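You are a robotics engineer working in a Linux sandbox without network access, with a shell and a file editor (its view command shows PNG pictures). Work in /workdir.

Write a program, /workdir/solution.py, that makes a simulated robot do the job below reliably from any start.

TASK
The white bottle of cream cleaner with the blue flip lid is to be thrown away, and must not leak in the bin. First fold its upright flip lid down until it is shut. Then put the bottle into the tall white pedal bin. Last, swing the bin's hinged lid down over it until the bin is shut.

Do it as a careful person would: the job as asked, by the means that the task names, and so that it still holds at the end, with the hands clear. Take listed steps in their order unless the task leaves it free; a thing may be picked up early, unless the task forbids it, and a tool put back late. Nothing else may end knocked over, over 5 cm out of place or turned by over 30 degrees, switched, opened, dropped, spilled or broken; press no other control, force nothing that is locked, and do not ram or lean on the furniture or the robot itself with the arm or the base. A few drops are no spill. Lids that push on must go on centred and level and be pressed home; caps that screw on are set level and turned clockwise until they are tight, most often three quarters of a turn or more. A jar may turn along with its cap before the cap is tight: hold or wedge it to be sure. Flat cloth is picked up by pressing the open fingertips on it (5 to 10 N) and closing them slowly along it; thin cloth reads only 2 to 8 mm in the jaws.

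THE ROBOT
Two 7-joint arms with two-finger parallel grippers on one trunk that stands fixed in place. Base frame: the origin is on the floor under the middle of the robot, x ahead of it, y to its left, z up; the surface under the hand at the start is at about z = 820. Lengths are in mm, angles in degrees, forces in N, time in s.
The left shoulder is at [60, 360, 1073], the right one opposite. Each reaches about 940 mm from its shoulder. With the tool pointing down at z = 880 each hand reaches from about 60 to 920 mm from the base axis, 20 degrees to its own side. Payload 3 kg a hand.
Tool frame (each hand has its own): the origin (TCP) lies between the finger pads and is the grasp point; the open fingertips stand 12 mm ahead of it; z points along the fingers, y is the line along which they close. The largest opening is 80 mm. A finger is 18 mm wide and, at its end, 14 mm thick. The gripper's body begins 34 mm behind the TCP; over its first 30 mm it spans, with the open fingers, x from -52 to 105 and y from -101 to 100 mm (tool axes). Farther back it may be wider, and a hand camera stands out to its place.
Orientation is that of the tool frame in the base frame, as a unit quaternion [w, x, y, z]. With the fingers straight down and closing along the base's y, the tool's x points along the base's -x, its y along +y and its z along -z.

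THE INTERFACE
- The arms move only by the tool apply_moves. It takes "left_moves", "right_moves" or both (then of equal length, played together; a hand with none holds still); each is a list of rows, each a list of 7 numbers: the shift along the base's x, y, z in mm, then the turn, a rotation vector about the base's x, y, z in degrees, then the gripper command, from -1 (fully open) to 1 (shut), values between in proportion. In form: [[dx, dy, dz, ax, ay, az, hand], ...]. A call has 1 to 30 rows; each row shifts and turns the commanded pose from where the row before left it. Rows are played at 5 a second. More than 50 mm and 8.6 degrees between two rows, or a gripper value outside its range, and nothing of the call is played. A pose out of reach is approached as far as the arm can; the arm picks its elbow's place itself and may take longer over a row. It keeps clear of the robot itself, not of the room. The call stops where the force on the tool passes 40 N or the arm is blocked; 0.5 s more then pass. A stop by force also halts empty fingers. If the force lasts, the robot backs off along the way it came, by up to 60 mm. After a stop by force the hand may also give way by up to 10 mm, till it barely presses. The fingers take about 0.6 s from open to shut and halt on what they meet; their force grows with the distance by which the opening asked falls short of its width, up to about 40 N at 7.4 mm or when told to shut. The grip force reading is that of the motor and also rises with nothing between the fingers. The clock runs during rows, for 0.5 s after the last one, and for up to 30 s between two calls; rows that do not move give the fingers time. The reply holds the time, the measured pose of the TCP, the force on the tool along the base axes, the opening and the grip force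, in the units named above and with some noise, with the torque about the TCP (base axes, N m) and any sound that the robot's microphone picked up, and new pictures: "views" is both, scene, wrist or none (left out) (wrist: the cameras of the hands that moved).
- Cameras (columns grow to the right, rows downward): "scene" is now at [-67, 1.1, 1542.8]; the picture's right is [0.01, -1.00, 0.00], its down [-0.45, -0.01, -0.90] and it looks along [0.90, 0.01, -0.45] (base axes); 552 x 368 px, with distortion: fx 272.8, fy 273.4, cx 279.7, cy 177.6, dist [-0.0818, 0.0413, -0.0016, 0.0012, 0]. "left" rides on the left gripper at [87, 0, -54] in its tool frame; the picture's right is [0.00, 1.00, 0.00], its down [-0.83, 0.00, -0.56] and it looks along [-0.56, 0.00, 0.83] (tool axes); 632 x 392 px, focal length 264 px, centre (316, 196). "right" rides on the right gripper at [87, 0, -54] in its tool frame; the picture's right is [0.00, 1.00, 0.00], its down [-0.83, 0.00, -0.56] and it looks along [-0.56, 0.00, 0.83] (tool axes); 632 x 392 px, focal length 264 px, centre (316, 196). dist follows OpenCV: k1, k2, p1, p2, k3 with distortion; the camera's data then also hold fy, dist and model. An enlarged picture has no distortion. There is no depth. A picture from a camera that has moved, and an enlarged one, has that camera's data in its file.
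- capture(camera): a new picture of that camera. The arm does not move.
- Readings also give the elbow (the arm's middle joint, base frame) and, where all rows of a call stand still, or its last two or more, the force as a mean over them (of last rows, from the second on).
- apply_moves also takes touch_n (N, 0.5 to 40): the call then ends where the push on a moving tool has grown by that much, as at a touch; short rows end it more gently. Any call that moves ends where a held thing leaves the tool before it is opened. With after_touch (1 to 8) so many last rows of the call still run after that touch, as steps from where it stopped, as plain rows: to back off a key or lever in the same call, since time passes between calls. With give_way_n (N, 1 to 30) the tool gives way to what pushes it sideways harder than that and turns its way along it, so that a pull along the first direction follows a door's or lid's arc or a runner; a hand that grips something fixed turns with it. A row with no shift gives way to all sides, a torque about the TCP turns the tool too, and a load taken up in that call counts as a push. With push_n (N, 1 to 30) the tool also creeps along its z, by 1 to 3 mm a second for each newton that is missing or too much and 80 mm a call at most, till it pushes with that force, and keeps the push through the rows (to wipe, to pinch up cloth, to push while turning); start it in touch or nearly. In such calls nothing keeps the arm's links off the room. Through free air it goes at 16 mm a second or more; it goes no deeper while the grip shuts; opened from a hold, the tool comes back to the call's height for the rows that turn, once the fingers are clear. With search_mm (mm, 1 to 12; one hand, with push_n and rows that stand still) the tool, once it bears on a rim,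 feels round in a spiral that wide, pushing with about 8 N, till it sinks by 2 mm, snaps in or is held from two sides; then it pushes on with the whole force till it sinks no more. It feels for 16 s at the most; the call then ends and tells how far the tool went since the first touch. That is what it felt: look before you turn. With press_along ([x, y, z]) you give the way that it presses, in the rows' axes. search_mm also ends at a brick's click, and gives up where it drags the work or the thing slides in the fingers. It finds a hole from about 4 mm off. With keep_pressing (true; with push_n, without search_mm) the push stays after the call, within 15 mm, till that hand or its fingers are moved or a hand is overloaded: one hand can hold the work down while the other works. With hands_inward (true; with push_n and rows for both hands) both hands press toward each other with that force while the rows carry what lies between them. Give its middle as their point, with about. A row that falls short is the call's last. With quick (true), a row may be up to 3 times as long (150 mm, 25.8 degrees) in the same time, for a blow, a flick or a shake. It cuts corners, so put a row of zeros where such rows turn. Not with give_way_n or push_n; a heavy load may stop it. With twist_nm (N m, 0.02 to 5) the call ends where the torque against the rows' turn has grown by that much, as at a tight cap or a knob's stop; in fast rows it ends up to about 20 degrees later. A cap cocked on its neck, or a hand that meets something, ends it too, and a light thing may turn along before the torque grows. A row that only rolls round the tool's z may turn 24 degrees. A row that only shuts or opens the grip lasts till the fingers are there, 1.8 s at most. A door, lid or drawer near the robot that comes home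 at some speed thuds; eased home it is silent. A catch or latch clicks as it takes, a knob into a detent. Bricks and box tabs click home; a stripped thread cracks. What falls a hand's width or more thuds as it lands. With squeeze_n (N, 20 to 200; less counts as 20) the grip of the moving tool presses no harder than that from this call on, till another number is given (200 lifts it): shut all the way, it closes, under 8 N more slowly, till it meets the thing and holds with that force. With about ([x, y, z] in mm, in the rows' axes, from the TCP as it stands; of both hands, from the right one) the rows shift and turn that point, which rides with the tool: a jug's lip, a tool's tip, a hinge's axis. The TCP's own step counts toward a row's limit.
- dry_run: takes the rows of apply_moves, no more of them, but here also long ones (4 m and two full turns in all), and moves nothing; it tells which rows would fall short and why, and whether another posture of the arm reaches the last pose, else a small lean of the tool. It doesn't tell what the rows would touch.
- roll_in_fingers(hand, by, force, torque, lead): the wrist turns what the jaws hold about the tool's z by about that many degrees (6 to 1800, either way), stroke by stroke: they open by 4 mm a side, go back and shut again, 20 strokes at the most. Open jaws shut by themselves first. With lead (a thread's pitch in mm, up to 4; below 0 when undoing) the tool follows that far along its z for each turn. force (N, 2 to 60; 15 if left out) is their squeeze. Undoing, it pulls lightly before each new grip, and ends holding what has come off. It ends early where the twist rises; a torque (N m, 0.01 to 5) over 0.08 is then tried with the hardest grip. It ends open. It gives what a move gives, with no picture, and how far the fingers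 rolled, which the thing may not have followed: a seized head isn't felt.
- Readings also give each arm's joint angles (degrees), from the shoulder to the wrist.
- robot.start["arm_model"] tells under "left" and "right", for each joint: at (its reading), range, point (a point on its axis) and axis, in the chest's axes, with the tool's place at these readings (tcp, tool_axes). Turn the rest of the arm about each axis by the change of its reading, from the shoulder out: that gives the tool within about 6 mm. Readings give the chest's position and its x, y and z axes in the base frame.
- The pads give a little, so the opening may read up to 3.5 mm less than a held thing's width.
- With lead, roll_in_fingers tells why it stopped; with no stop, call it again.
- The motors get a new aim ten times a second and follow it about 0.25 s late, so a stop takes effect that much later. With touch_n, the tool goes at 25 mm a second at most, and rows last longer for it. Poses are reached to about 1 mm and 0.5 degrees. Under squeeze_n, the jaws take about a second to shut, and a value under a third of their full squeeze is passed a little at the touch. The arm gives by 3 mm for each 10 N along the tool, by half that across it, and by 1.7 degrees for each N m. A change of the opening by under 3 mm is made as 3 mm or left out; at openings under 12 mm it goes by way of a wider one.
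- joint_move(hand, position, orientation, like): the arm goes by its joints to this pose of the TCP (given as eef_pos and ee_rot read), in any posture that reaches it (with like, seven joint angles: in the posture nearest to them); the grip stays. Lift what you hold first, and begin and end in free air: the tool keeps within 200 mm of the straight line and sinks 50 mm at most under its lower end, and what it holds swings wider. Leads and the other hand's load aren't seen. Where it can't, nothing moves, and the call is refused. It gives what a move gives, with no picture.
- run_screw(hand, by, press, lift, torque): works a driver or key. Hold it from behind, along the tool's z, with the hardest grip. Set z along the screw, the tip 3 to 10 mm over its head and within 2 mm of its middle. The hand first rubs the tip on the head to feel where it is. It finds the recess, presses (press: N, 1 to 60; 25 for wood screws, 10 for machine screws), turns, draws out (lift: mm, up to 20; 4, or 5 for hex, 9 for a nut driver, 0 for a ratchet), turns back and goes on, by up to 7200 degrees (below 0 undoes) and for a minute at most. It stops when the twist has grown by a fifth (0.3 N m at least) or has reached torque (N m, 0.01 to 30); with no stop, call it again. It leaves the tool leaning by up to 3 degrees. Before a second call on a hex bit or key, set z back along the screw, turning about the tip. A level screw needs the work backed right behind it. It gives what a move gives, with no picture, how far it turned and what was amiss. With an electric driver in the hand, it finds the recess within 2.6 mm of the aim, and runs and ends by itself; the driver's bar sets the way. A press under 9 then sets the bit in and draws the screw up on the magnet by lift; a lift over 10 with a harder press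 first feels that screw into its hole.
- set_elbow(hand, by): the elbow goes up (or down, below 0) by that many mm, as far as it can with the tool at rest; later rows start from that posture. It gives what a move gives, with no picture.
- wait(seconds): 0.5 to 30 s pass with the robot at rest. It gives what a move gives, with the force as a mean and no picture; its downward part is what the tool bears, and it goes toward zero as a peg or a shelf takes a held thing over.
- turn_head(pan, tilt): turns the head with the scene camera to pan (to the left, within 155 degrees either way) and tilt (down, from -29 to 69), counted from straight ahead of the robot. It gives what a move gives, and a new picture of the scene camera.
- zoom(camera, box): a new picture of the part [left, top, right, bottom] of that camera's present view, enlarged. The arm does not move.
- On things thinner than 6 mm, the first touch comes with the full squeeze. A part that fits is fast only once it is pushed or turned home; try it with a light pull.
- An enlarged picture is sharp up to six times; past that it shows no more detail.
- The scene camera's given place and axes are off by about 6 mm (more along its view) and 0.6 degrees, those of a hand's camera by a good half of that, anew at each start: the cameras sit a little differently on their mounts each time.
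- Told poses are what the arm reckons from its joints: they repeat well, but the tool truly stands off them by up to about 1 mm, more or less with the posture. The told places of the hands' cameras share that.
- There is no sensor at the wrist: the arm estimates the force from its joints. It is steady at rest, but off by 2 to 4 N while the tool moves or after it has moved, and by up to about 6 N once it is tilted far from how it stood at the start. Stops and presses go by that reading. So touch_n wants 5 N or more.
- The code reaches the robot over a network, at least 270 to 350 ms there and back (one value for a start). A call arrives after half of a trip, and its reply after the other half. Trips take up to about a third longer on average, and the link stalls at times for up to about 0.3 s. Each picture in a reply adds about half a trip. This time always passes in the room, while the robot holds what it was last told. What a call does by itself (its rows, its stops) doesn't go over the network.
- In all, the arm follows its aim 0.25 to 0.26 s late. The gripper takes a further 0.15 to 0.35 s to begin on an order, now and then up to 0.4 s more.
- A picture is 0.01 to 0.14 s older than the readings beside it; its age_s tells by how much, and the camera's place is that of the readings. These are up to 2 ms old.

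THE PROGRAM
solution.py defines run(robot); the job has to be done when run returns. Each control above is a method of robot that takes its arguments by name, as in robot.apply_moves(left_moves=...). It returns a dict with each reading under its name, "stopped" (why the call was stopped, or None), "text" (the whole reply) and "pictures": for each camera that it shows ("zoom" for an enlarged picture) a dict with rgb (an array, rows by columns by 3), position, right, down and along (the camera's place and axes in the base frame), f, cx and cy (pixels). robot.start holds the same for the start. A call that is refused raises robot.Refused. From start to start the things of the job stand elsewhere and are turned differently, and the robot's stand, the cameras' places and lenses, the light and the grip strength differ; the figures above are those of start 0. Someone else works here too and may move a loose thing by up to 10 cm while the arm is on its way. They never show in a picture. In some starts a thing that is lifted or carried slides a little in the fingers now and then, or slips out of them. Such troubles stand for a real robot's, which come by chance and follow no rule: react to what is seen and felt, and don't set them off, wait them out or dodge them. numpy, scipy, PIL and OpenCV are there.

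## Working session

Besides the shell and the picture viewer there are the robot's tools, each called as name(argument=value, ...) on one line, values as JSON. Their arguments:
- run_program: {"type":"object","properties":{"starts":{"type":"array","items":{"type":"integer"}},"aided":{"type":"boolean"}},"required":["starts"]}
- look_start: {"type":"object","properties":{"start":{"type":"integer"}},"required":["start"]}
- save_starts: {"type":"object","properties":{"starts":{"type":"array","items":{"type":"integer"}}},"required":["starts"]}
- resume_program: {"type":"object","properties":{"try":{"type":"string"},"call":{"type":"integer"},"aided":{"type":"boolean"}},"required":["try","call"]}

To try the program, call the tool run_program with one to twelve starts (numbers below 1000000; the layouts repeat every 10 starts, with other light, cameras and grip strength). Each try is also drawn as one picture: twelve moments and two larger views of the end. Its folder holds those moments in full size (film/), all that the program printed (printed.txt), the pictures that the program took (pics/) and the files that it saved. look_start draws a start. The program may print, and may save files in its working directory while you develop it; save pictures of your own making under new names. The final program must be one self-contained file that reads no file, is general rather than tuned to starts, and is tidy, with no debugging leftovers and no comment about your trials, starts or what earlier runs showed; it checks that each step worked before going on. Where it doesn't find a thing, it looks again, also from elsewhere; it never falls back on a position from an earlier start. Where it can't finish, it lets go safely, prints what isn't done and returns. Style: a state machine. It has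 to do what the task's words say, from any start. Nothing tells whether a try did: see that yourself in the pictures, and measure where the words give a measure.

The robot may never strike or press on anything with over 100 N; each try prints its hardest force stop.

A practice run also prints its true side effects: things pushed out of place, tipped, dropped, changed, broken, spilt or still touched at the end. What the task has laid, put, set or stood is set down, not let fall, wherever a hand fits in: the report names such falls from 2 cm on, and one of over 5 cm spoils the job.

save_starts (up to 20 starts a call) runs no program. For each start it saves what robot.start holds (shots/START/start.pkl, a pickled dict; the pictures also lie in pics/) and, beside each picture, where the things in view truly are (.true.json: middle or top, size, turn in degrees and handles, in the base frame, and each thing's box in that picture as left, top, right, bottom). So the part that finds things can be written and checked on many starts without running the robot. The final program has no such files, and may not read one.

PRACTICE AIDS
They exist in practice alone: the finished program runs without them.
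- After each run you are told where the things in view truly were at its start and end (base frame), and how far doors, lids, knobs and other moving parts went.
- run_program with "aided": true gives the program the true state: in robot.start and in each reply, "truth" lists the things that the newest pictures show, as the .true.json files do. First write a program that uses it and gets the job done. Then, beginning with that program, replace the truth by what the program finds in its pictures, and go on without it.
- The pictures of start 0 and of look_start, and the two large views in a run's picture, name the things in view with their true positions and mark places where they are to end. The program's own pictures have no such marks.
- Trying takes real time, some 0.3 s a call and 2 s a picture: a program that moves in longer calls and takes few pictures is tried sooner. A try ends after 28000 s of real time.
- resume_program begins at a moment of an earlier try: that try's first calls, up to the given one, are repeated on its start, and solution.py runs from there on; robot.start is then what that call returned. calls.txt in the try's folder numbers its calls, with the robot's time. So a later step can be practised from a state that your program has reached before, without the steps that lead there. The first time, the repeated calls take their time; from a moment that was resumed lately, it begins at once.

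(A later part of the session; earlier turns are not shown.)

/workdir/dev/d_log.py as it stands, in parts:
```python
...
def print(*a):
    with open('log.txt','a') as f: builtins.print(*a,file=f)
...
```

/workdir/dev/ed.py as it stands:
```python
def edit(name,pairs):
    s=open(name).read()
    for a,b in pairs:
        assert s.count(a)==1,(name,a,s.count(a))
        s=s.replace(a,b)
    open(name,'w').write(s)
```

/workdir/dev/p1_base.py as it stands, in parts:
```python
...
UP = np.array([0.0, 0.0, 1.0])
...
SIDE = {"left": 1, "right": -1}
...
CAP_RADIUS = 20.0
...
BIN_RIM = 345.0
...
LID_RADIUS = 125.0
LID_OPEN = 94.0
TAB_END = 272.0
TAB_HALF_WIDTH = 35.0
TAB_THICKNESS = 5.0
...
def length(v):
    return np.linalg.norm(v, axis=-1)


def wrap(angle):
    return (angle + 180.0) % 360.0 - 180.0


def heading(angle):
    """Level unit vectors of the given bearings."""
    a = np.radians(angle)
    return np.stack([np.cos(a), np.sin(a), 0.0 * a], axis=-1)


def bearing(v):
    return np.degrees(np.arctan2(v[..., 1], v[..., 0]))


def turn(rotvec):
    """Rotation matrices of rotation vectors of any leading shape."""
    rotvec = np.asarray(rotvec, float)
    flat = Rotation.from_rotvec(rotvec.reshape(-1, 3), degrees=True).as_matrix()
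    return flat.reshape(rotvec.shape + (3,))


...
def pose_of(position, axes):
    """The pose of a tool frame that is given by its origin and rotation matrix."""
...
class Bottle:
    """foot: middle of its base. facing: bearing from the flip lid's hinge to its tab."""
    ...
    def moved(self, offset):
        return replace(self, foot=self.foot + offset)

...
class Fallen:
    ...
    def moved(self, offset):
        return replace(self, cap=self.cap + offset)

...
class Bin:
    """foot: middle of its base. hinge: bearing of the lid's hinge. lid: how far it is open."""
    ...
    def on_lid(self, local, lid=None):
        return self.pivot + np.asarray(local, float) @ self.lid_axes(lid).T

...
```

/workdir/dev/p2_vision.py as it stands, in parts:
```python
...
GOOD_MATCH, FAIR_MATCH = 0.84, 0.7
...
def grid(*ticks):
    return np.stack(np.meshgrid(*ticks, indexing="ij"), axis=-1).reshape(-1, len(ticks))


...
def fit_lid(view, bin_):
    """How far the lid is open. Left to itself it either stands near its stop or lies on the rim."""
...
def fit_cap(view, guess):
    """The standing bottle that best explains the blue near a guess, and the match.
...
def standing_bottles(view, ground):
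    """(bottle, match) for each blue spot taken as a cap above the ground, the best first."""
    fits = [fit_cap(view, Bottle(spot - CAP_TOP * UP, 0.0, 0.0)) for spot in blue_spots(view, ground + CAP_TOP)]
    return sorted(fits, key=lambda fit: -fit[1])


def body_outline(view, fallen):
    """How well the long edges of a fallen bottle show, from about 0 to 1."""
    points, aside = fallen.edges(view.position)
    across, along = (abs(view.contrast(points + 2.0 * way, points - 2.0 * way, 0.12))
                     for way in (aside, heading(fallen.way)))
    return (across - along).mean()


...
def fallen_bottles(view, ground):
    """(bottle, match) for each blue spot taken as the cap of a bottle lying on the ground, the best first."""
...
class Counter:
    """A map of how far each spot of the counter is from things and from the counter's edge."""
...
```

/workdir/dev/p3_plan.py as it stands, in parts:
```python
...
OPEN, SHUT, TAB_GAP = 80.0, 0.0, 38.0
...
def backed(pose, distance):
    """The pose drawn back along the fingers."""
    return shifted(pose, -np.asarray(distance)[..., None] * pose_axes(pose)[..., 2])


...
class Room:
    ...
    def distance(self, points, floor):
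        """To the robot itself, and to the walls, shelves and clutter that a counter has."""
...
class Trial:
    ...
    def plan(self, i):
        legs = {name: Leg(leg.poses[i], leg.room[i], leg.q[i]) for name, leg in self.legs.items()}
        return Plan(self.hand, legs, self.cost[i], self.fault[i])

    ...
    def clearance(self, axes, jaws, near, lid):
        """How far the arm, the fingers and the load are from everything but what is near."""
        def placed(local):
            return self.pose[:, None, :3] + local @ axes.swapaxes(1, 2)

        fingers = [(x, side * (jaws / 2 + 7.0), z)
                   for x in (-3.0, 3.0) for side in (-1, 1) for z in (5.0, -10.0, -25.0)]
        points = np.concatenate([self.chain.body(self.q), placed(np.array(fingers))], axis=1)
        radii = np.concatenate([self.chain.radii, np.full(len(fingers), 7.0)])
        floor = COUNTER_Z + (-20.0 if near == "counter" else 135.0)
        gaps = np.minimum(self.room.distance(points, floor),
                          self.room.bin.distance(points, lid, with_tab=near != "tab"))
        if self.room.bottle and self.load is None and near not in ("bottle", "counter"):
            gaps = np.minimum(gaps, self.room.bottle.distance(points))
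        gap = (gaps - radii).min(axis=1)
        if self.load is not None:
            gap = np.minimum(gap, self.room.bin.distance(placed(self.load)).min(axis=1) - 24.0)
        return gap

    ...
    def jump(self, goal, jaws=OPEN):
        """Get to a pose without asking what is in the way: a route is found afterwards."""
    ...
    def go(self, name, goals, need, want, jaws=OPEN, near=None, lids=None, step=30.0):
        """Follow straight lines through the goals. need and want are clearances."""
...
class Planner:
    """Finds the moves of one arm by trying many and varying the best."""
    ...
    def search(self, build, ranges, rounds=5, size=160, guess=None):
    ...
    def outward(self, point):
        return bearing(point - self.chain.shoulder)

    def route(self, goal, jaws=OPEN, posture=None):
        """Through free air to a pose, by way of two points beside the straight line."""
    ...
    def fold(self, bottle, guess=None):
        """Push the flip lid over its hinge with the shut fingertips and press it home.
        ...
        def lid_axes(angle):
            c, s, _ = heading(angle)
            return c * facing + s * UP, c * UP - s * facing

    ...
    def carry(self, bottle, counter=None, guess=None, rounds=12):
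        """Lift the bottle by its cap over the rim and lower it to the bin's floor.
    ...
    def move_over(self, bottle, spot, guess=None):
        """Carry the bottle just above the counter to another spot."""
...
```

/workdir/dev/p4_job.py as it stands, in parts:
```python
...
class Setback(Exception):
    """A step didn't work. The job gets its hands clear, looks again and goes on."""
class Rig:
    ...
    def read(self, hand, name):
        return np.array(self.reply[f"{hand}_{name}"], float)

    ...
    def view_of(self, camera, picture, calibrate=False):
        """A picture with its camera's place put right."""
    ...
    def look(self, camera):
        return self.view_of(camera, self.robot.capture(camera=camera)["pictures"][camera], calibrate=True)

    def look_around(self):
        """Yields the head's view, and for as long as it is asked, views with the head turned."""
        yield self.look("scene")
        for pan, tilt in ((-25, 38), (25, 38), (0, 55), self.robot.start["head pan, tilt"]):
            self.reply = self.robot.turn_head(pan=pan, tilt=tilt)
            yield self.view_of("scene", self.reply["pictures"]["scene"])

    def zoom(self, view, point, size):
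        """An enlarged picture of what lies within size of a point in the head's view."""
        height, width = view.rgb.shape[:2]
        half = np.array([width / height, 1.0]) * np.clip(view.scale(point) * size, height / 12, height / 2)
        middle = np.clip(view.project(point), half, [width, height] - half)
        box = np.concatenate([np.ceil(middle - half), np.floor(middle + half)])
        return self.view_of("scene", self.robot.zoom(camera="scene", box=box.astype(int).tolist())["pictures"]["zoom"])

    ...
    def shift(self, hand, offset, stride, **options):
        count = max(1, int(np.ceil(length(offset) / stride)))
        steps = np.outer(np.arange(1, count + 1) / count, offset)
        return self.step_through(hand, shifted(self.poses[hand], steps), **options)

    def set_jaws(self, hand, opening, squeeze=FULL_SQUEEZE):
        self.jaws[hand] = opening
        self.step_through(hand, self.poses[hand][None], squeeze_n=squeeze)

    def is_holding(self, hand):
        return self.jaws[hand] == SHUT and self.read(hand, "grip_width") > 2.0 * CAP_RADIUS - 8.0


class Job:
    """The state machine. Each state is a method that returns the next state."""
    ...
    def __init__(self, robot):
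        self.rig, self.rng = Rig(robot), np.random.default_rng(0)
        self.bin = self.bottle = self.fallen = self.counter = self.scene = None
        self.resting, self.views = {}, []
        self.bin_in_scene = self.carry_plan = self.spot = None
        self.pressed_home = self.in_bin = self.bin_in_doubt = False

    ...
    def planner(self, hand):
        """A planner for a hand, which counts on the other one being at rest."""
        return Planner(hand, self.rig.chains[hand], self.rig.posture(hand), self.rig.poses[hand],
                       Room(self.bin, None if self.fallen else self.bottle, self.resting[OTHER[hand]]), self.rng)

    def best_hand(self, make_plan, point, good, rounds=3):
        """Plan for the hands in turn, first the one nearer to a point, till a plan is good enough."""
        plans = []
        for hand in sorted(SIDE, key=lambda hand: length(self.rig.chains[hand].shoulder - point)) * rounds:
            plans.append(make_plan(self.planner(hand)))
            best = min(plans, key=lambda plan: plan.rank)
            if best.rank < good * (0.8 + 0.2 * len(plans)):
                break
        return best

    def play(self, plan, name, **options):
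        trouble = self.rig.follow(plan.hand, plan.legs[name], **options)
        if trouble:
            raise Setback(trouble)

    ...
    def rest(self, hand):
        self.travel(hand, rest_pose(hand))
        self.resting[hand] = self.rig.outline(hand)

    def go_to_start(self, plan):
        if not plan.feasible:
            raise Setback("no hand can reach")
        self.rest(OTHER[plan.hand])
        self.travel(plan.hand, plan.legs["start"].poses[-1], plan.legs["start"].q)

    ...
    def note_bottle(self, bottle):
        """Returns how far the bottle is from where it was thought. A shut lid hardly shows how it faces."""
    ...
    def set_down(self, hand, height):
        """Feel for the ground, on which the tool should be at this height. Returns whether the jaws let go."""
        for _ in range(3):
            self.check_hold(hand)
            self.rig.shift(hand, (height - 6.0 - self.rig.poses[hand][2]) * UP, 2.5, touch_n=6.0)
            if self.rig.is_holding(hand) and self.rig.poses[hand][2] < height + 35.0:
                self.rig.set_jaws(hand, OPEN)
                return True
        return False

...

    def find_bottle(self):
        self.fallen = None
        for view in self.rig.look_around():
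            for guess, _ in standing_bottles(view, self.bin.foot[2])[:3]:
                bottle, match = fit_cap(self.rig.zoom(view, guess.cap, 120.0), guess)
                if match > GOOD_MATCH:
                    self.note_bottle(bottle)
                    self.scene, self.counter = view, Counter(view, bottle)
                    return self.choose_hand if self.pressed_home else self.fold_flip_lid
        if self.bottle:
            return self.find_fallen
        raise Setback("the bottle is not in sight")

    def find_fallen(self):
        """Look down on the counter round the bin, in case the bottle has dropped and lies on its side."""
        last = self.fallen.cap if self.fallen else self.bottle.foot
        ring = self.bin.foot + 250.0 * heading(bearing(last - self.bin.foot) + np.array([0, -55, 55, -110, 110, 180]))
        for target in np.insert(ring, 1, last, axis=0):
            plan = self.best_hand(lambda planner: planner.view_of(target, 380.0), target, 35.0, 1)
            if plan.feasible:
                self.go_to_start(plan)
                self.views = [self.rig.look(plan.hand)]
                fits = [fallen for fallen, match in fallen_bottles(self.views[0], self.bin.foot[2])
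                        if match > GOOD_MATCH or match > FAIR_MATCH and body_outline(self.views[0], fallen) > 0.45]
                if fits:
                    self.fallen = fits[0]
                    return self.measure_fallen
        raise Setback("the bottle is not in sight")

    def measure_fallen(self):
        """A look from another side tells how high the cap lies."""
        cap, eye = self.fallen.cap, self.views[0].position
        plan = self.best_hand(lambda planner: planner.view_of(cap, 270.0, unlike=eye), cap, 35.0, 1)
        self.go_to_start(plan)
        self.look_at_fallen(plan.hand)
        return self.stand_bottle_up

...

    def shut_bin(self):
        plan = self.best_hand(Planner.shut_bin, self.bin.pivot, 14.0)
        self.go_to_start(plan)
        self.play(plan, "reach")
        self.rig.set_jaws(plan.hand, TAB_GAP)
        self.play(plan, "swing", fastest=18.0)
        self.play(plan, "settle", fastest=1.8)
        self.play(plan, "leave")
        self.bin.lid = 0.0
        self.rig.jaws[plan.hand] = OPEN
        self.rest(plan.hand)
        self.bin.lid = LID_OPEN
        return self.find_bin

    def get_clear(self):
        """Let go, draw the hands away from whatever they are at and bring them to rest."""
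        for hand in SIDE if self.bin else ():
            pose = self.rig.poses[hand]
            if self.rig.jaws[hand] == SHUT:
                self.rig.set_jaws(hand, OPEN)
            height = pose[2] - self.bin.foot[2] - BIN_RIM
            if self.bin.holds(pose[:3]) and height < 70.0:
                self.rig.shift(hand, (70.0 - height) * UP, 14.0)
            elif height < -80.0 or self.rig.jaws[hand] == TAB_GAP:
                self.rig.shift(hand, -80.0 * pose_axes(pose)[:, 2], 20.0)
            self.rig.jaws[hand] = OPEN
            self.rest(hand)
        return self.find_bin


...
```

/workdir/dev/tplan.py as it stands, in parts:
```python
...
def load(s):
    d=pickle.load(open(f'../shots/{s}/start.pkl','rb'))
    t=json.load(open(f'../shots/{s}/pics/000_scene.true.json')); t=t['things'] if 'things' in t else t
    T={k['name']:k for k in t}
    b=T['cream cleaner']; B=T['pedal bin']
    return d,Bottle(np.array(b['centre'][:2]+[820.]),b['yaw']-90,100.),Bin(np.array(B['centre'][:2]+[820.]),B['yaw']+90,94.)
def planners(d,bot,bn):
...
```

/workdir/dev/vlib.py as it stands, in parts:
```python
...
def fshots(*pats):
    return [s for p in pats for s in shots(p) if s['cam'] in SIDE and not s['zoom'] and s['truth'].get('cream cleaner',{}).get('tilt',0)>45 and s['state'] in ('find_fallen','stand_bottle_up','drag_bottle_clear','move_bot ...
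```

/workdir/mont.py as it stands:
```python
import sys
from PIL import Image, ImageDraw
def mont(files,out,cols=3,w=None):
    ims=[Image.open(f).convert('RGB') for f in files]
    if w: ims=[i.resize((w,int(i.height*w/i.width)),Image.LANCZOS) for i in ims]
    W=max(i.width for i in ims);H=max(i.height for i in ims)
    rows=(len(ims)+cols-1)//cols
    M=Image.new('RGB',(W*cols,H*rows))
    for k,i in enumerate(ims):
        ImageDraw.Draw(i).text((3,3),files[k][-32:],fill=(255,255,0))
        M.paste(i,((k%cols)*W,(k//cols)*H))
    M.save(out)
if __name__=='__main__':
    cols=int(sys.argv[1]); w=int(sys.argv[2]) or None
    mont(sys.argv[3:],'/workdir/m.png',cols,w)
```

```bash
cd /workdir; sed 's/ q \[[^]]*\]//; s/TRUTH bottle.*lid/lid/' runs/042*/log.txt | tr -s ' ' | awk '/^ #/{printf "\n%s",$0;next}{printf "%s",$0}' | sed 's/right 1r p//; s/ w 38.*\( 0\.[0-9]\| 1\.[0-9]\)/ /' | cut -c1-100; ls runs/042*/ runs/042*/film | tr '\n' ' '; python3 mont.py 2 640 runs/042_start232/film/$(ls runs/042*/film | sed -n 6p) runs/042_start232/pics/$(ls runs/042*/pics | grep png | tail -1)
```

```text
 #1 capture {'camera': 'scene'}
 #2 [97.9] right 7r p [ 357.8 149. 1201. ] F [-1.5, 0.8, 0.6]  
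 #3 [99.0]  [ 357.7 148.9 1199.8] F [-0.3, 0.3, 0.1]  
 #4 [100.0]  [ 357.6 148.9 1197.7] F [-1.0, -0.5, -0.7]  
 #5 [101.1]  [ 357.6 148.9 1196.6] F [-2.6, -1.0, 0.8]  
 #6 [102.3]  [ 357.5 148.8 1195.2] F [-1.4, -0.4, 0.2]  
 #7 [103.3]  [ 357.6 148.7 1193.7] F [-2.4, -0.8, 0.8]  
 #8 [104.5]  [ 356.7 149.7 1191.4] F [-1.7, 0.3, -1.7]  
 #9 [105.6]  [ 356.4 149.4 1190.3] F [-3.0, 0.1, -0.3]  
 #10 [106.7]  [ 356.6 149.3 1189.1] F [-3.4, -0.9, -0.2]  
 #11 [107.8]  [ 356.5 149.2 1187.9] F [-2.1, 0.3, 0.8]  
 #12 [108.8]  [ 356.4 149.3 1186.4] F [-1.9, -0.2, 0.7]  
 #13 [109.9]  [ 355.3 149.3 1184.2] F [-1.7, -1.0, 2.3]  
 #14 [110.9]  [ 355.3 149.4 1183. ] F [-2.0, -0.1, 1.0]  
 #15 zoom {'camera': 'right', 'box': [200, 200, 432, 344]}Not done: the flip lid is not shut; the bo
runs/042_start232/: calls.txt film film.png log.txt pics printed.txt shots.pkl solution.py  runs/042_start232/film: 00_92s.png 01_92s.png 02_96s.png 03_96s.png 04_96s.png 05_101s.png 06_101s.png 07_107s.png 08_107s.png 09_107s.png 10_112s.png 11_112s.png 
```

View /workdir/m.png

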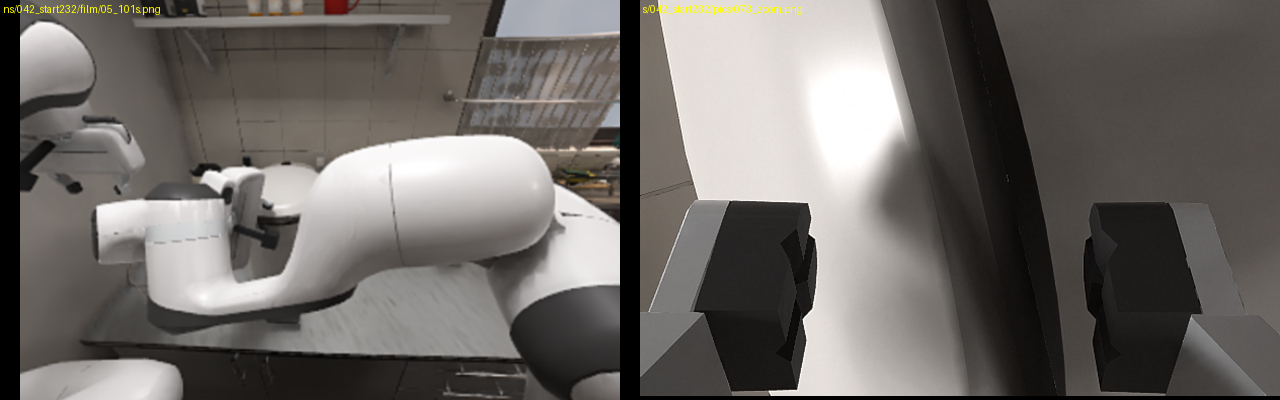

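```bash
cd /workdir/dev; cat tplan.py | head -40; nproc; free -g | head -2
```

```text
import sys,time,pickle,json
exec(open('p1_base.py').read()); exec(open('p2_vision.py').read()); exec(open('p3_plan.py').read())
np.set_printoptions(precision=0,suppress=True,linewidth=170)
def load(s):
    d=pickle.load(open(f'../shots/{s}/start.pkl','rb'))
    t=json.load(open(f'../shots/{s}/pics/000_scene.true.json')); t=t['things'] if 'things' in t else t
    T={k['name']:k for k in t}
    b=T['cream cleaner']; B=T['pedal bin']
    return d,Bottle(np.array(b['centre'][:2]+[820.]),b['yaw']-90,100.),Bin(np.array(B['centre'][:2]+[820.]),B['yaw']+90,94.)
def planners(d,bot,bn):
    ch={h:Chain(d,h) for h in SIDE}; Q={}
    for h in SIDE:
        q=np.radians([d[h+'_joint angles']]); p0=make_pose(d[h+'_eef_pos'],0.)
        for k in np.linspace(0,1,12):
            p=(p0+k*(rest_pose(h)-p0))[None]; q,_=ch[h].follow(q,p[:,:3],pose_axes(p))
        Q[h]=q
    out={}
    for h in SIDE:
        o='left' if h=='right' else 'right'
        body=ch[o].body(Q[o])[0]; idx=[1, 4, 7, 10, 13, 19, 32, 36, 37, 42, 45]
        other=np.c_[body[idx],ch[o].radii[idx]+50]
        out[h]=Planner(h,ch[h],Q[h][0],rest_pose(h),Room(bn,bot,other),np.random.default_rng(0))
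    return out
def show(tag,p,t0,full=False):
    print(f'  {tag:6s}{p.hand:6s} cost {p.cost:5.1f} fault {p.fault:6.1f} t {time.time()-t0:.1f}',' '.join(f'{n}:{l.room.min():.0f}' for n,l in p.legs.items()),p.settings)
    if full:
        for n,l in p.legs.items(): print('       ',n,l.poses[-1],np.degrees(l.q))
if __name__=='__main__':
  for s in map(int,sys.argv[2:]):
    d,bot,bn=load(s); P=planners(d,bot,bn); print('layout',s)
    for h,p in P.items():
        for k,f in dict(f=lambda:p.fold(bot),v=p.view_of_bin,c=lambda:p.carry(bot),s=p.shut_bin).items():
            if k not in sys.argv[1]: continue
            p.room.bottle=None if k=='s' else bot
            t0=time.time(); pl=f(); show(k,pl,t0,'F' in sys.argv[1] and pl.feasible)
            if pl.feasible and 'r' in sys.argv[1]:
                t0=time.time(); l=pl.legs['start']; show(' route',p.route(l.poses[-1],posture=l.q),t0)
2
               total        used        free      shared  buff/cache   available
Mem:               3           0           3           0           0           3
```

```bash
cd /workdir/dev; cat > t7.py <<'E'
import os; os.environ['OMP_NUM_THREADS']=os.environ['OPENBLAS_NUM_THREADS']='1'
exec(open('tplan.py').read().split("if __name__")[0])
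class FakeCounter(Counter):
    def __init__(s,bot,bn):
        s.corner=bot.foot-s.CELL*s.HALF*np.array([1.,1,0]); t=s.CELL*np.arange(2*s.HALF+1); P=(s.corner+grid(t,t,[0.])).reshape(len(t),-1,3)
        free=(P[...,0]>min(bot.foot[0]-60,bn.foot[0]-150))&(P[...,0]<max(bn.foot[0]+30,bot.foot[0]+70))&(P[...,1]>-450)&(P[...,1]<bn.foot[1])&(bn.distance(P+20*UP)>0)&(length((P-bn.foot))>127)
        s.room=s.CELL*ndimage.distance_transform_edt(free)
def layout(seed):
    r=np.random.default_rng(seed)
    while True:
        B=np.array([r.uniform(470,760),r.uniform(20,260),820]); b=np.array([B[0]+r.uniform(-190,70),r.uniform(-320,-40),820])
        bn=Bin(B,r.choice([0,0,90,-90])+r.uniform(-15,15),94.); bot=Bottle(b,r.uniform(0,360),100.)
        if length(B-b)>195 and 400<b[0]<750 and bn.distance((b+20*UP)[None])[0]>50: return bot,bn
def best(P,f,point,good,rounds=3):
    plans=[]
    for h in sorted(SIDE,key=lambda h:length(P[h].chain.shoulder-point))*rounds:
        plans.append(f(P[h])); b=min(plans,key=lambda p:p.rank)
        if b.rank<good*(0.8+0.2*len(plans)): break
    l=b.legs['start']; rt=[P[b.hand].route(l.poses[-1],posture=l.q)]
    while not rt[-1].feasible and len(rt)<3: rt.append(P[b.hand].route(l.poses[-1],posture=l.q))
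    b.note=f"{b.hand[0]}{b.rank:.0f}"+('' if b.feasible else '!!')+('' if rt[-1].feasible else ' ROUTE!!')+(' DQ%.0f'%dq if (dq:=np.degrees(abs(rt[-1].legs['route'].q-l.q)).max())>15 else '')
    return b
if __name__=='__main__':
  d=pickle.load(open('../shots/0/start.pkl','rb'))
  for s in map(int,sys.argv[2:]):
    bot,bn=layout(s); P=planners(d,bot,bn); out=f"{s} bot {bot.foot[:2]} {bot.facing:.0f} bin {bn.foot[:2]} {bn.hinge:.0f}"; t0=time.time()
    def setbot(b):
        for p in P.values(): p.room.bottle=b
    if 'v' in sys.argv[1]: setbot(None); out+=' view '+best(P,lambda p:p.view_of(bn.foot+BIN_RIM*UP,235.),bn.foot,25.).note; setbot(bot)
    if 'f' in sys.argv[1]: out+=' fold '+best(P,lambda p:p.fold(bot),bot.foot,20.).note
    bot.flip=0.
    if 'c' in sys.argv[1]:
      a=best(P,lambda p:p.carry(bot),bot.foot,22.,1); out+=' carry '+a.note
      if a.rank>=30:
        m=best(P,lambda p:p.carry(bot,FakeCounter(bot,bn)),bn.foot,22.); out+=f' moved {m.note}{m.settings[:2]}'
        if m.rank+10<=a.rank: out+=' over '+best(P,lambda p:p.move_over(bot,bot.foot+np.append(m.settings[:2],0)),bot.foot,20.).note
    if 's' in sys.argv[1]: setbot(Bottle(bn.foot+24*UP,0,0)); out+=' shut '+best(P,Planner.shut_bin,bn.pivot,14.).note
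    print(out,flush=True)
E
(python3 t7.py vfcs $(seq 0 19) > a.txt 2>&1 &) ; timeout 570 python3 t7.py vfcs $(seq 20 39) > b.txt 2>&1; cat a.txt b.txt | tr -s ' ' | sed 's/\. / /g; s/\.\]/]/g'
```

```text
0 bot [ 475 -315] 218 bin [655 85] 12 view l12 fold r2 carry r10 shut l12
1 bot [466 -54] 298 bin [618 248] -2 view l10 fold r3 carry l9 shut l12
2 bot [ 568 -294] 68 bin [546 92] 7 view l11 fold r3 carry r9 shut l11
3 bot [ 513 -157] 172 bin [495 77] -2 view l11 fold r4 carry r9 shut l11
4 bot [472 -67] 155 bin [521 229] 89 view l10 fold r3 carry r11 shut l4
5 bot [ 647 -240] 147 bin [703 214] -93 view l12 fold r3 carry l29 shut l11
6 bot [ 532 -215] 243 bin [626 102] 4 view l11 fold r3 carry r10 shut l12
7 bot [ 663 -257] 2 bin [651 235] 11 view l11 fold r3 carry l5231!! moved l12[-110 119] over r3 shut l17
8 bot [458 -99] 158 bin [565 257] 87 view l10 fold r3 carry l9 shut l4
9 bot [ 725 -232] 267 bin [711 256] -96 view l12 fold r3 carry l15065!! ROUTE!! moved l21[-106 137] over r5 shut l13
10 bot [ 741 -279] 326 bin [688 219] -101 view l12 fold r3 carry r13197!! moved l21[-149 111] over r4 shut l12
11 bot [ 474 -312] 25 bin [507 140] 13 view l10 fold r3 carry r8 shut l8
12 bot [ 402 -270] 241 bin [543 247] 82 view l10 fold r3 carry r17 shut l4
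13 bot [ 742 -247] 221 bin [721 225] 13 view l12 fold r3 carry l14174!! ROUTE!! moved l15[-113 174] over r4 shut l17
14 bot [ 637 -111] 233 bin [678 132] 77 view l12 fold r4 carry l15 shut l5
15 bot [ 570 -307] 259 bin [671 216] -11 view l11 fold r3 carry l20 shut l20
16 bot [ 469 -223] 315 bin [634 123] -14 view l11 fold r2 carry r11 shut r15
17 bot [ 670 -217] 154 bin [715 59] -3 view l13 fold r3 carry r18 shut l27
20 bot [ 683 -141] 109 bin [756 187] -7 view l13 fold r3 carry l19 shut l2161!! DQ33
21 bot [ 691 -295] 152 bin [697 165] 14 view l12 fold r3 carry r387!! moved l15[-89 152] over r3 shut l13
22 bot [ 409 -137] 307 bin [576 68] 15 view l11 fold r3 carry r9 shut l9
23 bot [ 515 -288] 73 bin [671 174] 11 view l11 fold r2 carry l13 shut l14
24 bot [ 525 -178] 315 bin [566 117] 2 view l11 fold r3 carry r9 shut r15
25 bot [ 567 -105] 127 bin [698 49] 13 view l13 fold r3 carry r16 shut l15
26 bot [ 440 -120] 228 bin [613 76] -89 view l11 fold r11 carry r11 shut r9
27 bot [ 514 -229] 4 bin [672 95] 9 view l12 fold r3 carry r12 shut l12
28 bot [ 726 -311] 315 bin [717 232] -5 view l12 fold r3 carry r17165!! moved l16[-104 145] over r4 shut l54
29 bot [ 430 -246] 142 bin [485 142] 76 view l10 fold r2 carry r8 shut l4
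30 bot [ 466 -250] 325 bin [502 116] -86 view l11 fold r2 carry r15 shut l5
31 bot [ 717 -188] 18 bin [732 36] -14 view l13 fold r4 carry r21 shut r27
32 bot [ 425 -230] 348 bin [516 157] 104 view l10 fold r3 carry r9 shut l7
33 bot [ 645 -249] 272 bin [599 156] 86 view l11 fold r3 carry r13 shut l8
34 bot [592 -65] 333 bin [522 228] 87 view l10 fold r3 carry r11 shut l4
35 bot [ 583 -227] 94 bin [667 58] 101 view l15 fold r3 carry r12 shut l8
36 bot [ 565 -207] 193 bin [522 116] -90 view l11 fold r3 carry r17 shut l5
37 bot [ 502 -123] 353 bin [674 179] -1 view l11 fold r3 carry l10 shut l22
38 bot [ 608 -142] 301 bin [611 80] -14 view l11 fold r11 carry r11 shut r11
39 bot [ 461 -234] 54 bin [615 149] -81 view l11 fold r2 carry r12 shut l6
```

```bash
cd /workdir/dev; cat > t8.py <<'E'
exec(open('t7.py').read().split("if __name__")[0])
d=pickle.load(open('../shots/0/start.pkl','rb'))
lid=float(sys.argv[1])
for x in (700,730,760,800):
    out=f'{lid} x{x}:'
    for y in (40,140,240):
        out+=f' | y{y}'
        for h in (-12,0,12):
            bn=Bin(np.array([x,y,820.]),h,lid); P=planners(d,None,bn)
            out+=' %.0f'%min(P[k].shut_bin().rank for k in SIDE)
    print(out,flush=True)
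E
(python3 t8.py 94 > a.txt 2>&1 &) ; timeout 570 python3 t8.py 76 > b.txt 2>&1; sleep 5; cat a.txt b.txt
```

```text
Traceback (most recent call last):
  File "/workdir/dev/t8.py", line 1, in <module>
    exec(open('t7.py').read().split("if __name__")[0])
    ~~~~^^^^^^^^^^^^^^^^^^^^^^^^^^^^^^^^^^^^^^^^^^^^^^
  File "<string>", line 2
    exec(open('tplan.py').read().split("
                                       ^
SyntaxError: unterminated string literal (detected at line 2)
Traceback (most recent call last):
  File "/workdir/dev/t8.py", line 1, in <module>
    exec(open('t7.py').read().split("if __name__")[0])
    ~~~~^^^^^^^^^^^^^^^^^^^^^^^^^^^^^^^^^^^^^^^^^^^^^^
  File "<string>", line 2
    exec(open('tplan.py').read().split("
                                       ^
SyntaxError: unterminated string literal (detected at line 2)
```

```bash
cd /workdir/dev; sed -i '1s/.*/exec(open("t7.py").read().split("\\nif __name__")[0])/' t8.py
(python3 t8.py 94 > a.txt 2>&1 &) ; timeout 570 python3 t8.py 76 > b.txt 2>&1; sleep 8; cat a.txt b.txt
```

```text
94.0 x700: | y40 30 21 28 | y140 53 19 21 | y240 113 19 16
94.0 x730: | y40 35 33 20 | y140 76 31 18 | y240 1347 52 23
94.0 x760: | y40 137 74 41 | y140 171 104 25 | y240 2672 16011 38
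76.0 x700: | y40 11 9 7 | y140 12 10 7 | y240 13 11 8
76.0 x730: | y40 11 10 9 | y140 17 11 8 | y240 15 13 9
76.0 x760: | y40 15 14 11 | y140 15 15 8 | y240 15 13 10
76.0 x800: | y40 19 30 14 | y140 140 17 12 | y240 950 34 12
```

```bash
cd /workdir/dev; cat > /tmp/ed1.py <<'E'
import sys; sys.path.insert(0,'/workdir/dev')
from ed import edit
edit('p1_base.py',[('''LID_OPEN = 94.0
''','''LID_OPEN = 94.0
LID_TIPPED = 78.0  # friction still holds the lid here
''')])
edit('p3_plan.py',[
('''        radii = np.concatenate([self.chain.radii, np.full(len(fingers), 7.0)])
''','''        radii = np.concatenate([self.chain.radii, np.full(len(fingers), -10.0 if near == "lid" else 7.0)])
'''),
('''    def shut_bin(self):
''','''    def tip_lid(self):
        """Hook the shut fingers behind the rim of the bin's lid and draw it a little way off its stop.

        The fingers cross the rim at a pitch to the lid's plane and at a slant along the rim.
        """
        bin_ = self.room.bin
        lids = np.linspace(bin_.lid, LID_TIPPED, 3)

        def build(trial, place, pitch, slant, roll):
            out = heading(place + np.copysign(30.0, place))
            pitched = np.stack([np.cross(out, UP), UP + 0.0 * out, -out], axis=-1) @ turn(np.outer(pitch, [-1, 0, 0]))
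            axes = pitched @ turn(np.outer(slant, [0, 1, 0])) @ turn(np.outer(roll, UP))
            thickness = abs(heading(roll)) @ [14.0, 9.0, 0.0]
            edge = LID_RADIUS * (out + [1.0, 0.0, 0.0]) + 10.0 * UP

            def hooked(lid, gap):
                local = edge + (thickness + gap)[:, None] * pitched[..., 1] + 8.0 * axes[..., 2]
                pose = pose_of(bin_.on_lid(local, lid), bin_.lid_axes(lid) @ axes)
                pose[:, 3] = self.outward(bin_.pivot) + wrap(pose[:, 3] - self.outward(bin_.pivot))
                return pose

            close = dict(need=4.0, want=14.0, jaws=SHUT, near="lid")
            behind, free = hooked(lids[0], 12.0), hooked(lids[-1], 12.0)
            trial.jump(backed(behind, 60.0))
            trial.go("reach", [behind], **close)
            trial.go("draw", [hooked(lid, 0.0) for lid in lids], lids=np.append(lids[0], lids), **close)
            trial.go("leave", [free, backed(free, 60.0)], lids=[LID_TIPPED] * 3, **close)
            trial.cost += 0.002 * (pitch ** 2 + slant ** 2)

        return self.search(build, [(-75, 75), (0, 55), (-35, 35), (-180, 180)], rounds=7)

    def shut_bin(self):
''')])
edit('p4_job.py',[
('''        plan = self.best_hand(Planner.shut_bin, self.bin.pivot, 14.0)
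''','''        plan = self.best_hand(Planner.shut_bin, self.bin.pivot, 14.0, 2)
        if plan.rank > 28.0 and self.bin.lid > LID_TIPPED + 5.0:
            tipping = self.best_hand(Planner.tip_lid, self.bin.pivot, 14.0, 2)
            if tipping.rank < plan.rank:
                self.plan = tipping
                return self.tip_bin_lid
'''),
('''    def get_clear(self):
''','''    def tip_bin_lid(self):
        """Bring a lid that stands too far back within reach."""
        hand = self.plan.hand
        self.go_to_start(self.plan)
        self.rig.set_jaws(hand, SHUT)
        self.play(self.plan, "reach", fastest=22.0)
        self.play(self.plan, "draw", fastest=5.0)
        self.play(self.plan, "leave", fastest=22.0)
        self.rig.set_jaws(hand, OPEN)
        self.bin.lid = LID_TIPPED
        self.rest(hand)
        return self.shut_bin if fit_lid(self.rig.look("scene"), self.bin) > 0.0 else self.find_bin

    def get_clear(self):
''')])
s=open('p4_job.py').read().replace('self.carry_plan','self.plan'); open('p4_job.py','w').write(s)
E
python3 /tmp/ed1.py; grep -n "self.plan\b" p4_job.py | cut -c1-140; cat > t8.py <<'E'
exec(open("t7.py").read().split("\nif __name__")[0])
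d=pickle.load(open('../shots/0/start.pkl','rb'))
for x in map(int,sys.argv[1:]):
    out=f'x{x}:'
    for y in (40,140,240):
        out+=f' | y{y}'
        for h in (-12,0,12):
            bn=Bin(np.array([x,y,820.]),h,94.); P=planners(d,None,bn)
            b=best(P,Planner.tip_lid,bn.pivot,14.,2); out+=' '+b.note
    print(out,b.settings,flush=True)
E
(python3 t8.py 700 760 > a.txt 2>&1 &) ; timeout 570 python3 t8.py 730 800 > b.txt 2>&1; sleep 8; cat a.txt b.txt
```

```text
125:        self.bin_in_scene = self.plan = self.spot = None
406:        self.plan = direct = self.best_hand(lambda planner: planner.carry(self.bottle), self.bottle.foot, 22.0, 1)
412:        self.plan, self.spot = moved, self.bottle.foot + np.append(moved.settings[:2], 0.0)
432:        self.plan = self.planner(self.plan.hand).carry(self.bottle, guess=self.plan.settings)
437:            self.plan, lambda planner, guess: planner.carry(self.bottle, guess=guess, rounds=4))
458:                self.plan = tipping
474:        hand = self.plan.hand
475:        self.go_to_start(self.plan)
477:        self.play(self.plan, "reach", fastest=22.0)
478:        self.play(self.plan, "draw", fastest=5.0)
479:        self.play(self.plan, "leave", fastest=22.0)
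x700: | y40 l7 l5 l5 | y140 l7 l5 l5 | y240 l7 l7 l6 [-29.  27.   2. -82.]
x760: | y40 l13 l7 l5 | y140 l10 l7 l5 | y240 l11 l9 l7 [-41.  38.   4. -77.]
x730: | y40 l9 l6 l5 | y140 l8 l6 l5 | y240 l8 l8 l6 [-35.  32.   4. -77.]
x800: | y40 r8 l29 l7 | y140 r1678!! l10 l6 | y240 l785!! l11 l9 [-75.  39.  -5. -74.]
```

```bash
cd /workdir/dev; cat > x_tip.py <<'E'

_shut=Job.shut_bin
def _force(self):
    if self.bin.lid>85:
        self.plan=self.best_hand(Planner.tip_lid,self.bin.pivot,14.,2); return self.tip_bin_lid
    return _shut(self)
_force.__name__='shut_bin'; Job.shut_bin=_force
E
./mk.sh p1_base.py p2_vision.py p3_plan.py p4_job.py d_log.py d_resume.py x_tip.py; cd ..; for r in 235 234; do grep -B3 "STATE shut_bin" runs/040_start$r/log.txt | grep "#" | cut -c1-60; done
```

```text
  #31 [77.2] left 8r p [ 679.4  207.3 1311.1] F [0.6, 2.0, 0
  #32 capture {'camera': 'left'}
  #51 [115.8] left 4r p [ 655.7  245.8 1312.1] F [0.4, -1.4,
  #52 capture {'camera': 'left'}
```

resume_program(try="040_start235", call=32, aided=true)

```text
start 235: the program ran to its end; ended at 141 s after 28 calls; force stops 0; side effects: none; picture: runs/043_start235/film.png
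truly, at the start (base frame, mm): cream cleaner flip lid middle [495.0, -189.0, 1046.0], turned to 100.0 degrees (shut 0.0, open 150.0); cream cleaner middle [519.0, -177.0, 923.0], turned 116.0 degrees; pedal bin middle [700.0, 190.0, 992.0], turned -90.0 degrees; pedal bin lid middle [848.0, 190.0, 1294.0], turned to 94.0 degrees (shut 0.0, open 94.0)
truly, at the end (base frame, mm): cream cleaner flip lid middle [708.0, 189.0, 1054.0], turned to -0.0 degrees (shut 0.0, open 150.0); cream cleaner middle [708.0, 189.0, 947.0], turned 106.0 degrees; pedal bin middle [700.0, 190.0, 992.0], turned -90.0 degrees; pedal bin lid middle [699.0, 190.0, 1183.0], turned to -0.0 degrees (shut 0.0, open 94.0)
truly, parts that move: cream cleaner flip lid turns from 0 (shut) to 150 (open) degrees: 100 at the start, -0 to 100 on the way, -0 at the end; pedal bin lid turns from 0 (shut) to 94 (open) degrees: 94 at the start, -0 to 94 on the way, -0 at the end; kitchen scale tare button slides from 0 (shut) to 2 (open) mm: -0 at the start, -0 to -0 on the way, -0 at the end; pedal turns from 0 (shut) to 6 (open) degrees: -0 at the start, -0 to -0 on the way, -0 at the end; rice cooker heat dial turns from 210 (shut) to 0 (open) degrees: 210 at the start, 210 to 210 on the way, 210 at the end; kettle lid turns from 0 (shut) to 82 (open) degrees: -0 at the start, -0 to -0 on the way, -0 at the end
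```

resume_program(try="040_start234", call=52, aided=true)

```text
start 234: the program ran to its end; ended at 179 s after 29 calls; force stops 0; side effects: none; picture: runs/044_start234/film.png
truly, at the start (base frame, mm): cream cleaner flip lid middle [716.0, -317.0, 1046.0], turned to 100.0 degrees (shut 0.0, open 150.0); cream cleaner middle [727.0, -292.0, 923.0], turned 156.0 degrees; pedal bin middle [670.0, 237.0, 992.0], turned -96.0 degrees; pedal bin lid middle [817.0, 221.0, 1294.0], turned to 94.0 degrees (shut 0.0, open 94.0)
truly, at the end (base frame, mm): cream cleaner flip lid middle [677.0, 240.0, 1054.0], turned to -0.0 degrees (shut 0.0, open 150.0); cream cleaner middle [677.0, 240.0, 947.0], turned -106.0 degrees; pedal bin middle [670.0, 237.0, 992.0], turned -96.0 degrees; pedal bin lid middle [669.0, 237.0, 1183.0], turned to -0.0 degrees (shut 0.0, open 94.0)
truly, parts that move: cream cleaner flip lid turns from 0 (shut) to 150 (open) degrees: 100 at the start, -0 to 100 on the way, -0 at the end; pedal bin lid turns from 0 (shut) to 94 (open) degrees: 94 at the start, -0 to 94 on the way, -0 at the end; kitchen scale tare button slides from 0 (shut) to 2 (open) mm: -0 at the start, -0 to -0 on the way, -0 at the end; top drawer of the left unit slides from 0 (shut) to 635 (open) mm: 0 at the start, 0 to 0 on the way, 0 at the end; pedal turns from 0 (shut) to 6 (open) degrees: -0 at the start, -0 to -0 on the way, -0 at the end; rice cooker heat dial turns from 210 (shut) to 0 (open) degrees: 210 at the start, 210 to 210 on the way, 210 at the end
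```

```bash
cd /workdir; for r in 043 044; do grep -A60 "STATE shut_bin" runs/$r*/log.txt | grep -v "plan route\|EST" | sed 's/ q \[[^]]*\]//; s/TRUTH bottle.*bin/bin/' | tr -s ' ' | cut -c1-150 | head -40; done
```

```text
STATE shut_bin
 plan shut_bin left cost 11.5 fault 0.0 t 1.7 start:41 reach:12 swing:8 settle:6 leave:20 [-1, 33, 9, 57, -16, -5, 69, 16, 10]
 #19 [121.0] left 16r p [ 774.1 276.3 1443. ] F [1.8, 3.1, 1.3] w 80.0 0.0 
 #20 [122.4] left 3r p [ 782.8 216.8 1405.3] F [2.7, 3.7, 1.7] w 80.0 0.2 
 #21 [123.8] left 1r p [ 782.7 216.8 1405.5] F [2.5, 3.7, 1.9] w 38.2 0.2 
 #22 [129.6] left 25r p [ 569.8 205.5 1212.4] F [2.8, 0.8, 2.1] w 38.6 0.5 
 bin [700.0, 190.0] -90.0 lid 5.6
 #23 [134.6] left 21r p [ 563.6 205. 1176.7] F [3.5, 2.3, 2.0] w 38.2 0.0 
 bin [700.0, 190.0] -90.0 lid -0.0
 #24 [136.0] left 3r p [ 509.1 242.6 1176. ] F [4.1, 3.6, 2.8] w 38.2 0.0 
 #25 [140.2] left 13r p [ 301.2 430.7 1301.4] F [0.4, -0.1, 1.4] w 80.0 0.1 
STATE find_bin
 #26 capture {'camera': 'scene'}
Done.
STATE shut_bin
 plan shut_bin left cost 9.1 fault 0.0 t 1.7 start:45 reach:25 swing:9 settle:7 leave:26 [0, 9, -1, 59, -18, -6, 65, 6, 9]
 #20 [158.2] left 16r p [ 745.3 309.3 1463.8] F [3.4, -2.4, -0.2] w 79.7 0.0 
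 #21 [159.5] left 2r p [ 745.5 249.7 1429. ] F [2.9, -1.4, -0.6] w 79.7 0.1 
 #22 [161.6] left 1r p [ 745.4 249.5 1429.2] F [2.2, -2.0, -0.1] w 38.1 0.0 
 #23 [166.9] left 22r p [ 535.4 271. 1212.7] F [4.1, -1.0, 0.3] w 38.1 0.8 
 bin [670.0, 237.0] -96.0 lid 5.1
 #24 [172.0] left 21r p [ 531.8 271.4 1175.2] F [3.5, -0.5, 1.6] w 38.1 0.1 
 bin [670.0, 237.0] -96.0 lid -0.0
 #25 [173.2] left 2r p [ 479.4 312.8 1175.1] F [6.2, -3.1, 0.4] w 38.1 0.1 
 #26 [178.2] left 16r p [ 299.3 429.7 1299.8] F [0.5, -1.2, 0.2] w 79.9 0.1 
STATE find_bin
 #27 capture {'camera': 'scene'}
Done.
```

```bash
cd /workdir; for r in 043 044; do grep -A14 "plan tip_lid" runs/$r*/log.txt | grep -v "plan route\|EST" | sed 's/ q \[[^]]*\]//; s/TRUTH bottle.*bin/bin/' | tr -s ' ' | cut -c1-130 | head -15; done
```

```text
 plan tip_lid left cost 4.7 fault 0.0 t 0.8 start:27 reach:25 draw:17 leave:25 [-48, 28, 4, -116]
STATE tip_bin_lid
 #11 [98.8] left 9r p [ 847.3 367.9 1333.8] F [2.7, 2.4, 2.2] w 80.0 0.0 
 #12 [100.6] left 1r p [ 847. 367.6 1334.3] F [2.7, 2.3, 2.5] w 0.0 23.0 
 #13 [102.0] left 3r p [ 873.4 316.5 1318.6] F [1.8, 2.6, 2.7] w 0.0 22.5 
 #14 [106.4] left 18r p [ 821.7 311.2 1322.6] F [3.5, 3.3, 1.9] w 0.0 22.6 
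 bin [700.0, 190.0] -90.0 lid 78.4
 #15 [108.0] left 4r p [ 800.9 367.5 1334.2] F [3.5, 1.1, 1.9] w 0.0 22.5 
 #16 [109.6] left 1r p [ 800.9 367.4 1334.2] F [3.3, 1.2, 2.0] w 80.0 0.2 
 #17 [114.8] left 18r p [ 300.8 429.3 1300.1] F [1.2, 1.1, 1.2] w 80.0 0.1 
 #18 capture {'camera': 'scene'}
STATE shut_bin
 plan tip_lid left cost 5.6 fault 0.0 t 0.7 start:26 reach:25 draw:17 leave:18 [-39, 36, 6, -101]
STATE tip_bin_lid
 #12 [137.1] left 8r p [ 824.3 387.6 1361.7] F [3.8, -2.0, 0.1] w 79.9 0.2 
 #13 [138.8] left 1r p [ 824.3 387.5 1361.8] F [4.2, -2.1, 0.0] w 0.0 29.0 
 #14 [140.3] left 3r p [ 852.3 340.2 1337. ] F [4.3, -1.7, 1.3] w 0.0 28.9 
 #15 [144.3] left 16r p [ 794.8 340.5 1338. ] F [3.8, -1.2, 1.5] w 0.0 28.6 
 bin [670.0, 237.0] -96.0 lid 78.6
 #16 [146.1] left 4r p [ 771.4 393.3 1357.8] F [3.6, -2.3, 0.4] w 0.0 28.7 
 #17 [147.9] left 1r p [ 771.4 393.1 1358. ] F [3.7, -2.6, 0.7] w 79.7 0.1 
 #18 [151.6] left 14r p [ 300. 429.9 1299.1] F [0.6, -0.9, 1.4] w 79.7 0.2 
 #19 capture {'camera': 'scene'}
STATE shut_bin
 plan shut_bin left cost 9.1 fault 0.0 t 1.7 start:45 reach:25 swing:9 settle:7 leave:26 [0, 9, -1, 59, -18, -6, 65, 6, 9]
```

```bash
cd /workdir/dev; cat > /tmp/ed1.py <<'E'
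import sys; sys.path.insert(0,'/workdir/dev')
from ed import edit
s=open('p4_job.py').read()
a=s.index('    def find_bottle(self):'); b=s.index('    def measure_fallen(self):')
s=s[:a]+'''    def find_bottle(self):
        self.fallen = None
        for view in self.rig.look_around():
            self.scene = view
            for guess, _ in standing_bottles(view, self.bin.foot[2])[:3]:
                bottle, match = fit_cap(self.rig.zoom(view, guess.cap, 120.0), guess)
                if match > GOOD_MATCH:
                    self.note_bottle(bottle)
                    self.counter = Counter(view, bottle)
                    return self.choose_hand if self.pressed_home else self.fold_flip_lid
        return self.survey_counter

    def survey_counter(self):
        """Look down on the counter round the bin: the bottle may lie on its side, or be hidden from the head."""
        last = self.fallen.cap if self.fallen else self.bottle.foot if self.bottle else self.bin.foot * [1, -1, 1]
        ring = self.bin.foot + 250.0 * heading(bearing(last - self.bin.foot) + np.array([0, -55, 55, -110, 110, 180]))
        ground, standing = self.bin.foot[2], []
        for target in np.insert(ring, 1, last, axis=0):
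            plan = self.best_hand(lambda planner: planner.view_of(target, 420.0), target, 35.0, 1)
            if not plan.feasible:
                continue
            self.go_to_start(plan)
            view = self.rig.look(plan.hand)
            for fallen, match in fallen_bottles(view, ground) if self.counter else ():
                if match > GOOD_MATCH or match > FAIR_MATCH and body_outline(view, fallen) > 0.45:
                    self.fallen, self.views = fallen, [view]
                    return self.measure_fallen
            standing += [(match, bottle, view) for bottle, match in standing_bottles(view, ground) if match > GOOD_MATCH]
        if not standing:
            raise Setback("the bottle is not in sight")
        _, bottle, view = max(standing, key=lambda seen: seen[0])
        self.note_bottle(bottle)
        self.fallen, self.counter = None, Counter(view, bottle)
        return self.fold_flip_lid

'''+s[b:]
s=s.replace('self.find_fallen','self.survey_counter'); open('p4_job.py','w').write(s)
edit('p4_job.py',[
('''            self.rig.shift(hand, (height - 6.0 - self.rig.poses[hand][2]) * UP, 2.5, touch_n=6.0)
            if self.rig.is_holding(hand) and self.rig.poses[hand][2] < height + 35.0:
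''','''            touched = self.rig.shift(hand, (height - 18.0 - self.rig.poses[hand][2]) * UP, 2.5, touch_n=6.0)
            if touched and self.rig.is_holding(hand) and self.rig.poses[hand][2] < height + 35.0:
'''),
('''        """Let go, draw the hands away from whatever they are at and bring them to rest."""
        for hand in SIDE if self.bin else ():
            pose = self.rig.poses[hand]
            if self.rig.jaws[hand] == SHUT:
                self.rig.set_jaws(hand, OPEN)
''','''        """Put down what is held, draw the hands away from whatever they are at and bring them to rest."""
        for hand in SIDE if self.bin else ():
            if self.rig.is_holding(hand):
                depth = self.rig.poses[hand][2] - self.bin.foot[2] - CAP_RADIUS
                self.rig.shift(hand, -depth * UP, 5.0, touch_n=6.0)
            if self.rig.jaws[hand] == SHUT:
                self.rig.set_jaws(hand, OPEN)
            pose = self.rig.poses[hand]
''')])
E
python3 /tmp/ed1.py; sed -i "s/'find_fallen'/'find_fallen','survey_counter'/" vlib.py; cat > d_fake.py <<'E'

# ---- dev: pretend that the bottle was seen somewhere else (as if moved afterwards), or not seen by the head ----
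FAKE=[]
_seed=lambda self:int(abs(np.sum(self.rig.robot.start['pictures']['scene']['position']))*1000)%100003
_fb=Job.find_bottle
def _fb2(self):
    r=np.random.default_rng(_seed(self)); mode=r.integers(3)
    if FAKE: return _fb(self)
    if mode==0:
        FAKE.append(1); print('NOTE hidden'); self.scene=self.rig.look('scene'); return self.survey_counter
    n=_fb(self)
    if mode==1:
        while True:
            o=heading(r.uniform(0,360))*r.uniform(60,100)
            if length(self.bottle.foot+o-self.bin.foot)>190: break
        FAKE.append(1); print('NOTE offset before fold',o); self.bottle=self.bottle.moved(o)
    return n
_fb2.__name__='find_bottle'; Job.find_bottle=_fb2
_ch=Job.choose_hand
def _ch2(self):
    if not FAKE:
        r=np.random.default_rng(_seed(self)+1)
        while True:
            o=heading(r.uniform(0,360))*r.uniform(60,100)
            if length(self.bottle.foot+o-self.bin.foot)>190: break
        FAKE.append(1); print('NOTE offset before carry',o); self.bottle=self.bottle.moved(o)
    return _ch(self)
_ch2.__name__='choose_hand'; Job.choose_hand=_ch2
E
./mk.sh p1_base.py p2_vision.py p3_plan.py p4_job.py d_log.py d_fake.py
```

```text
(no output)
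```

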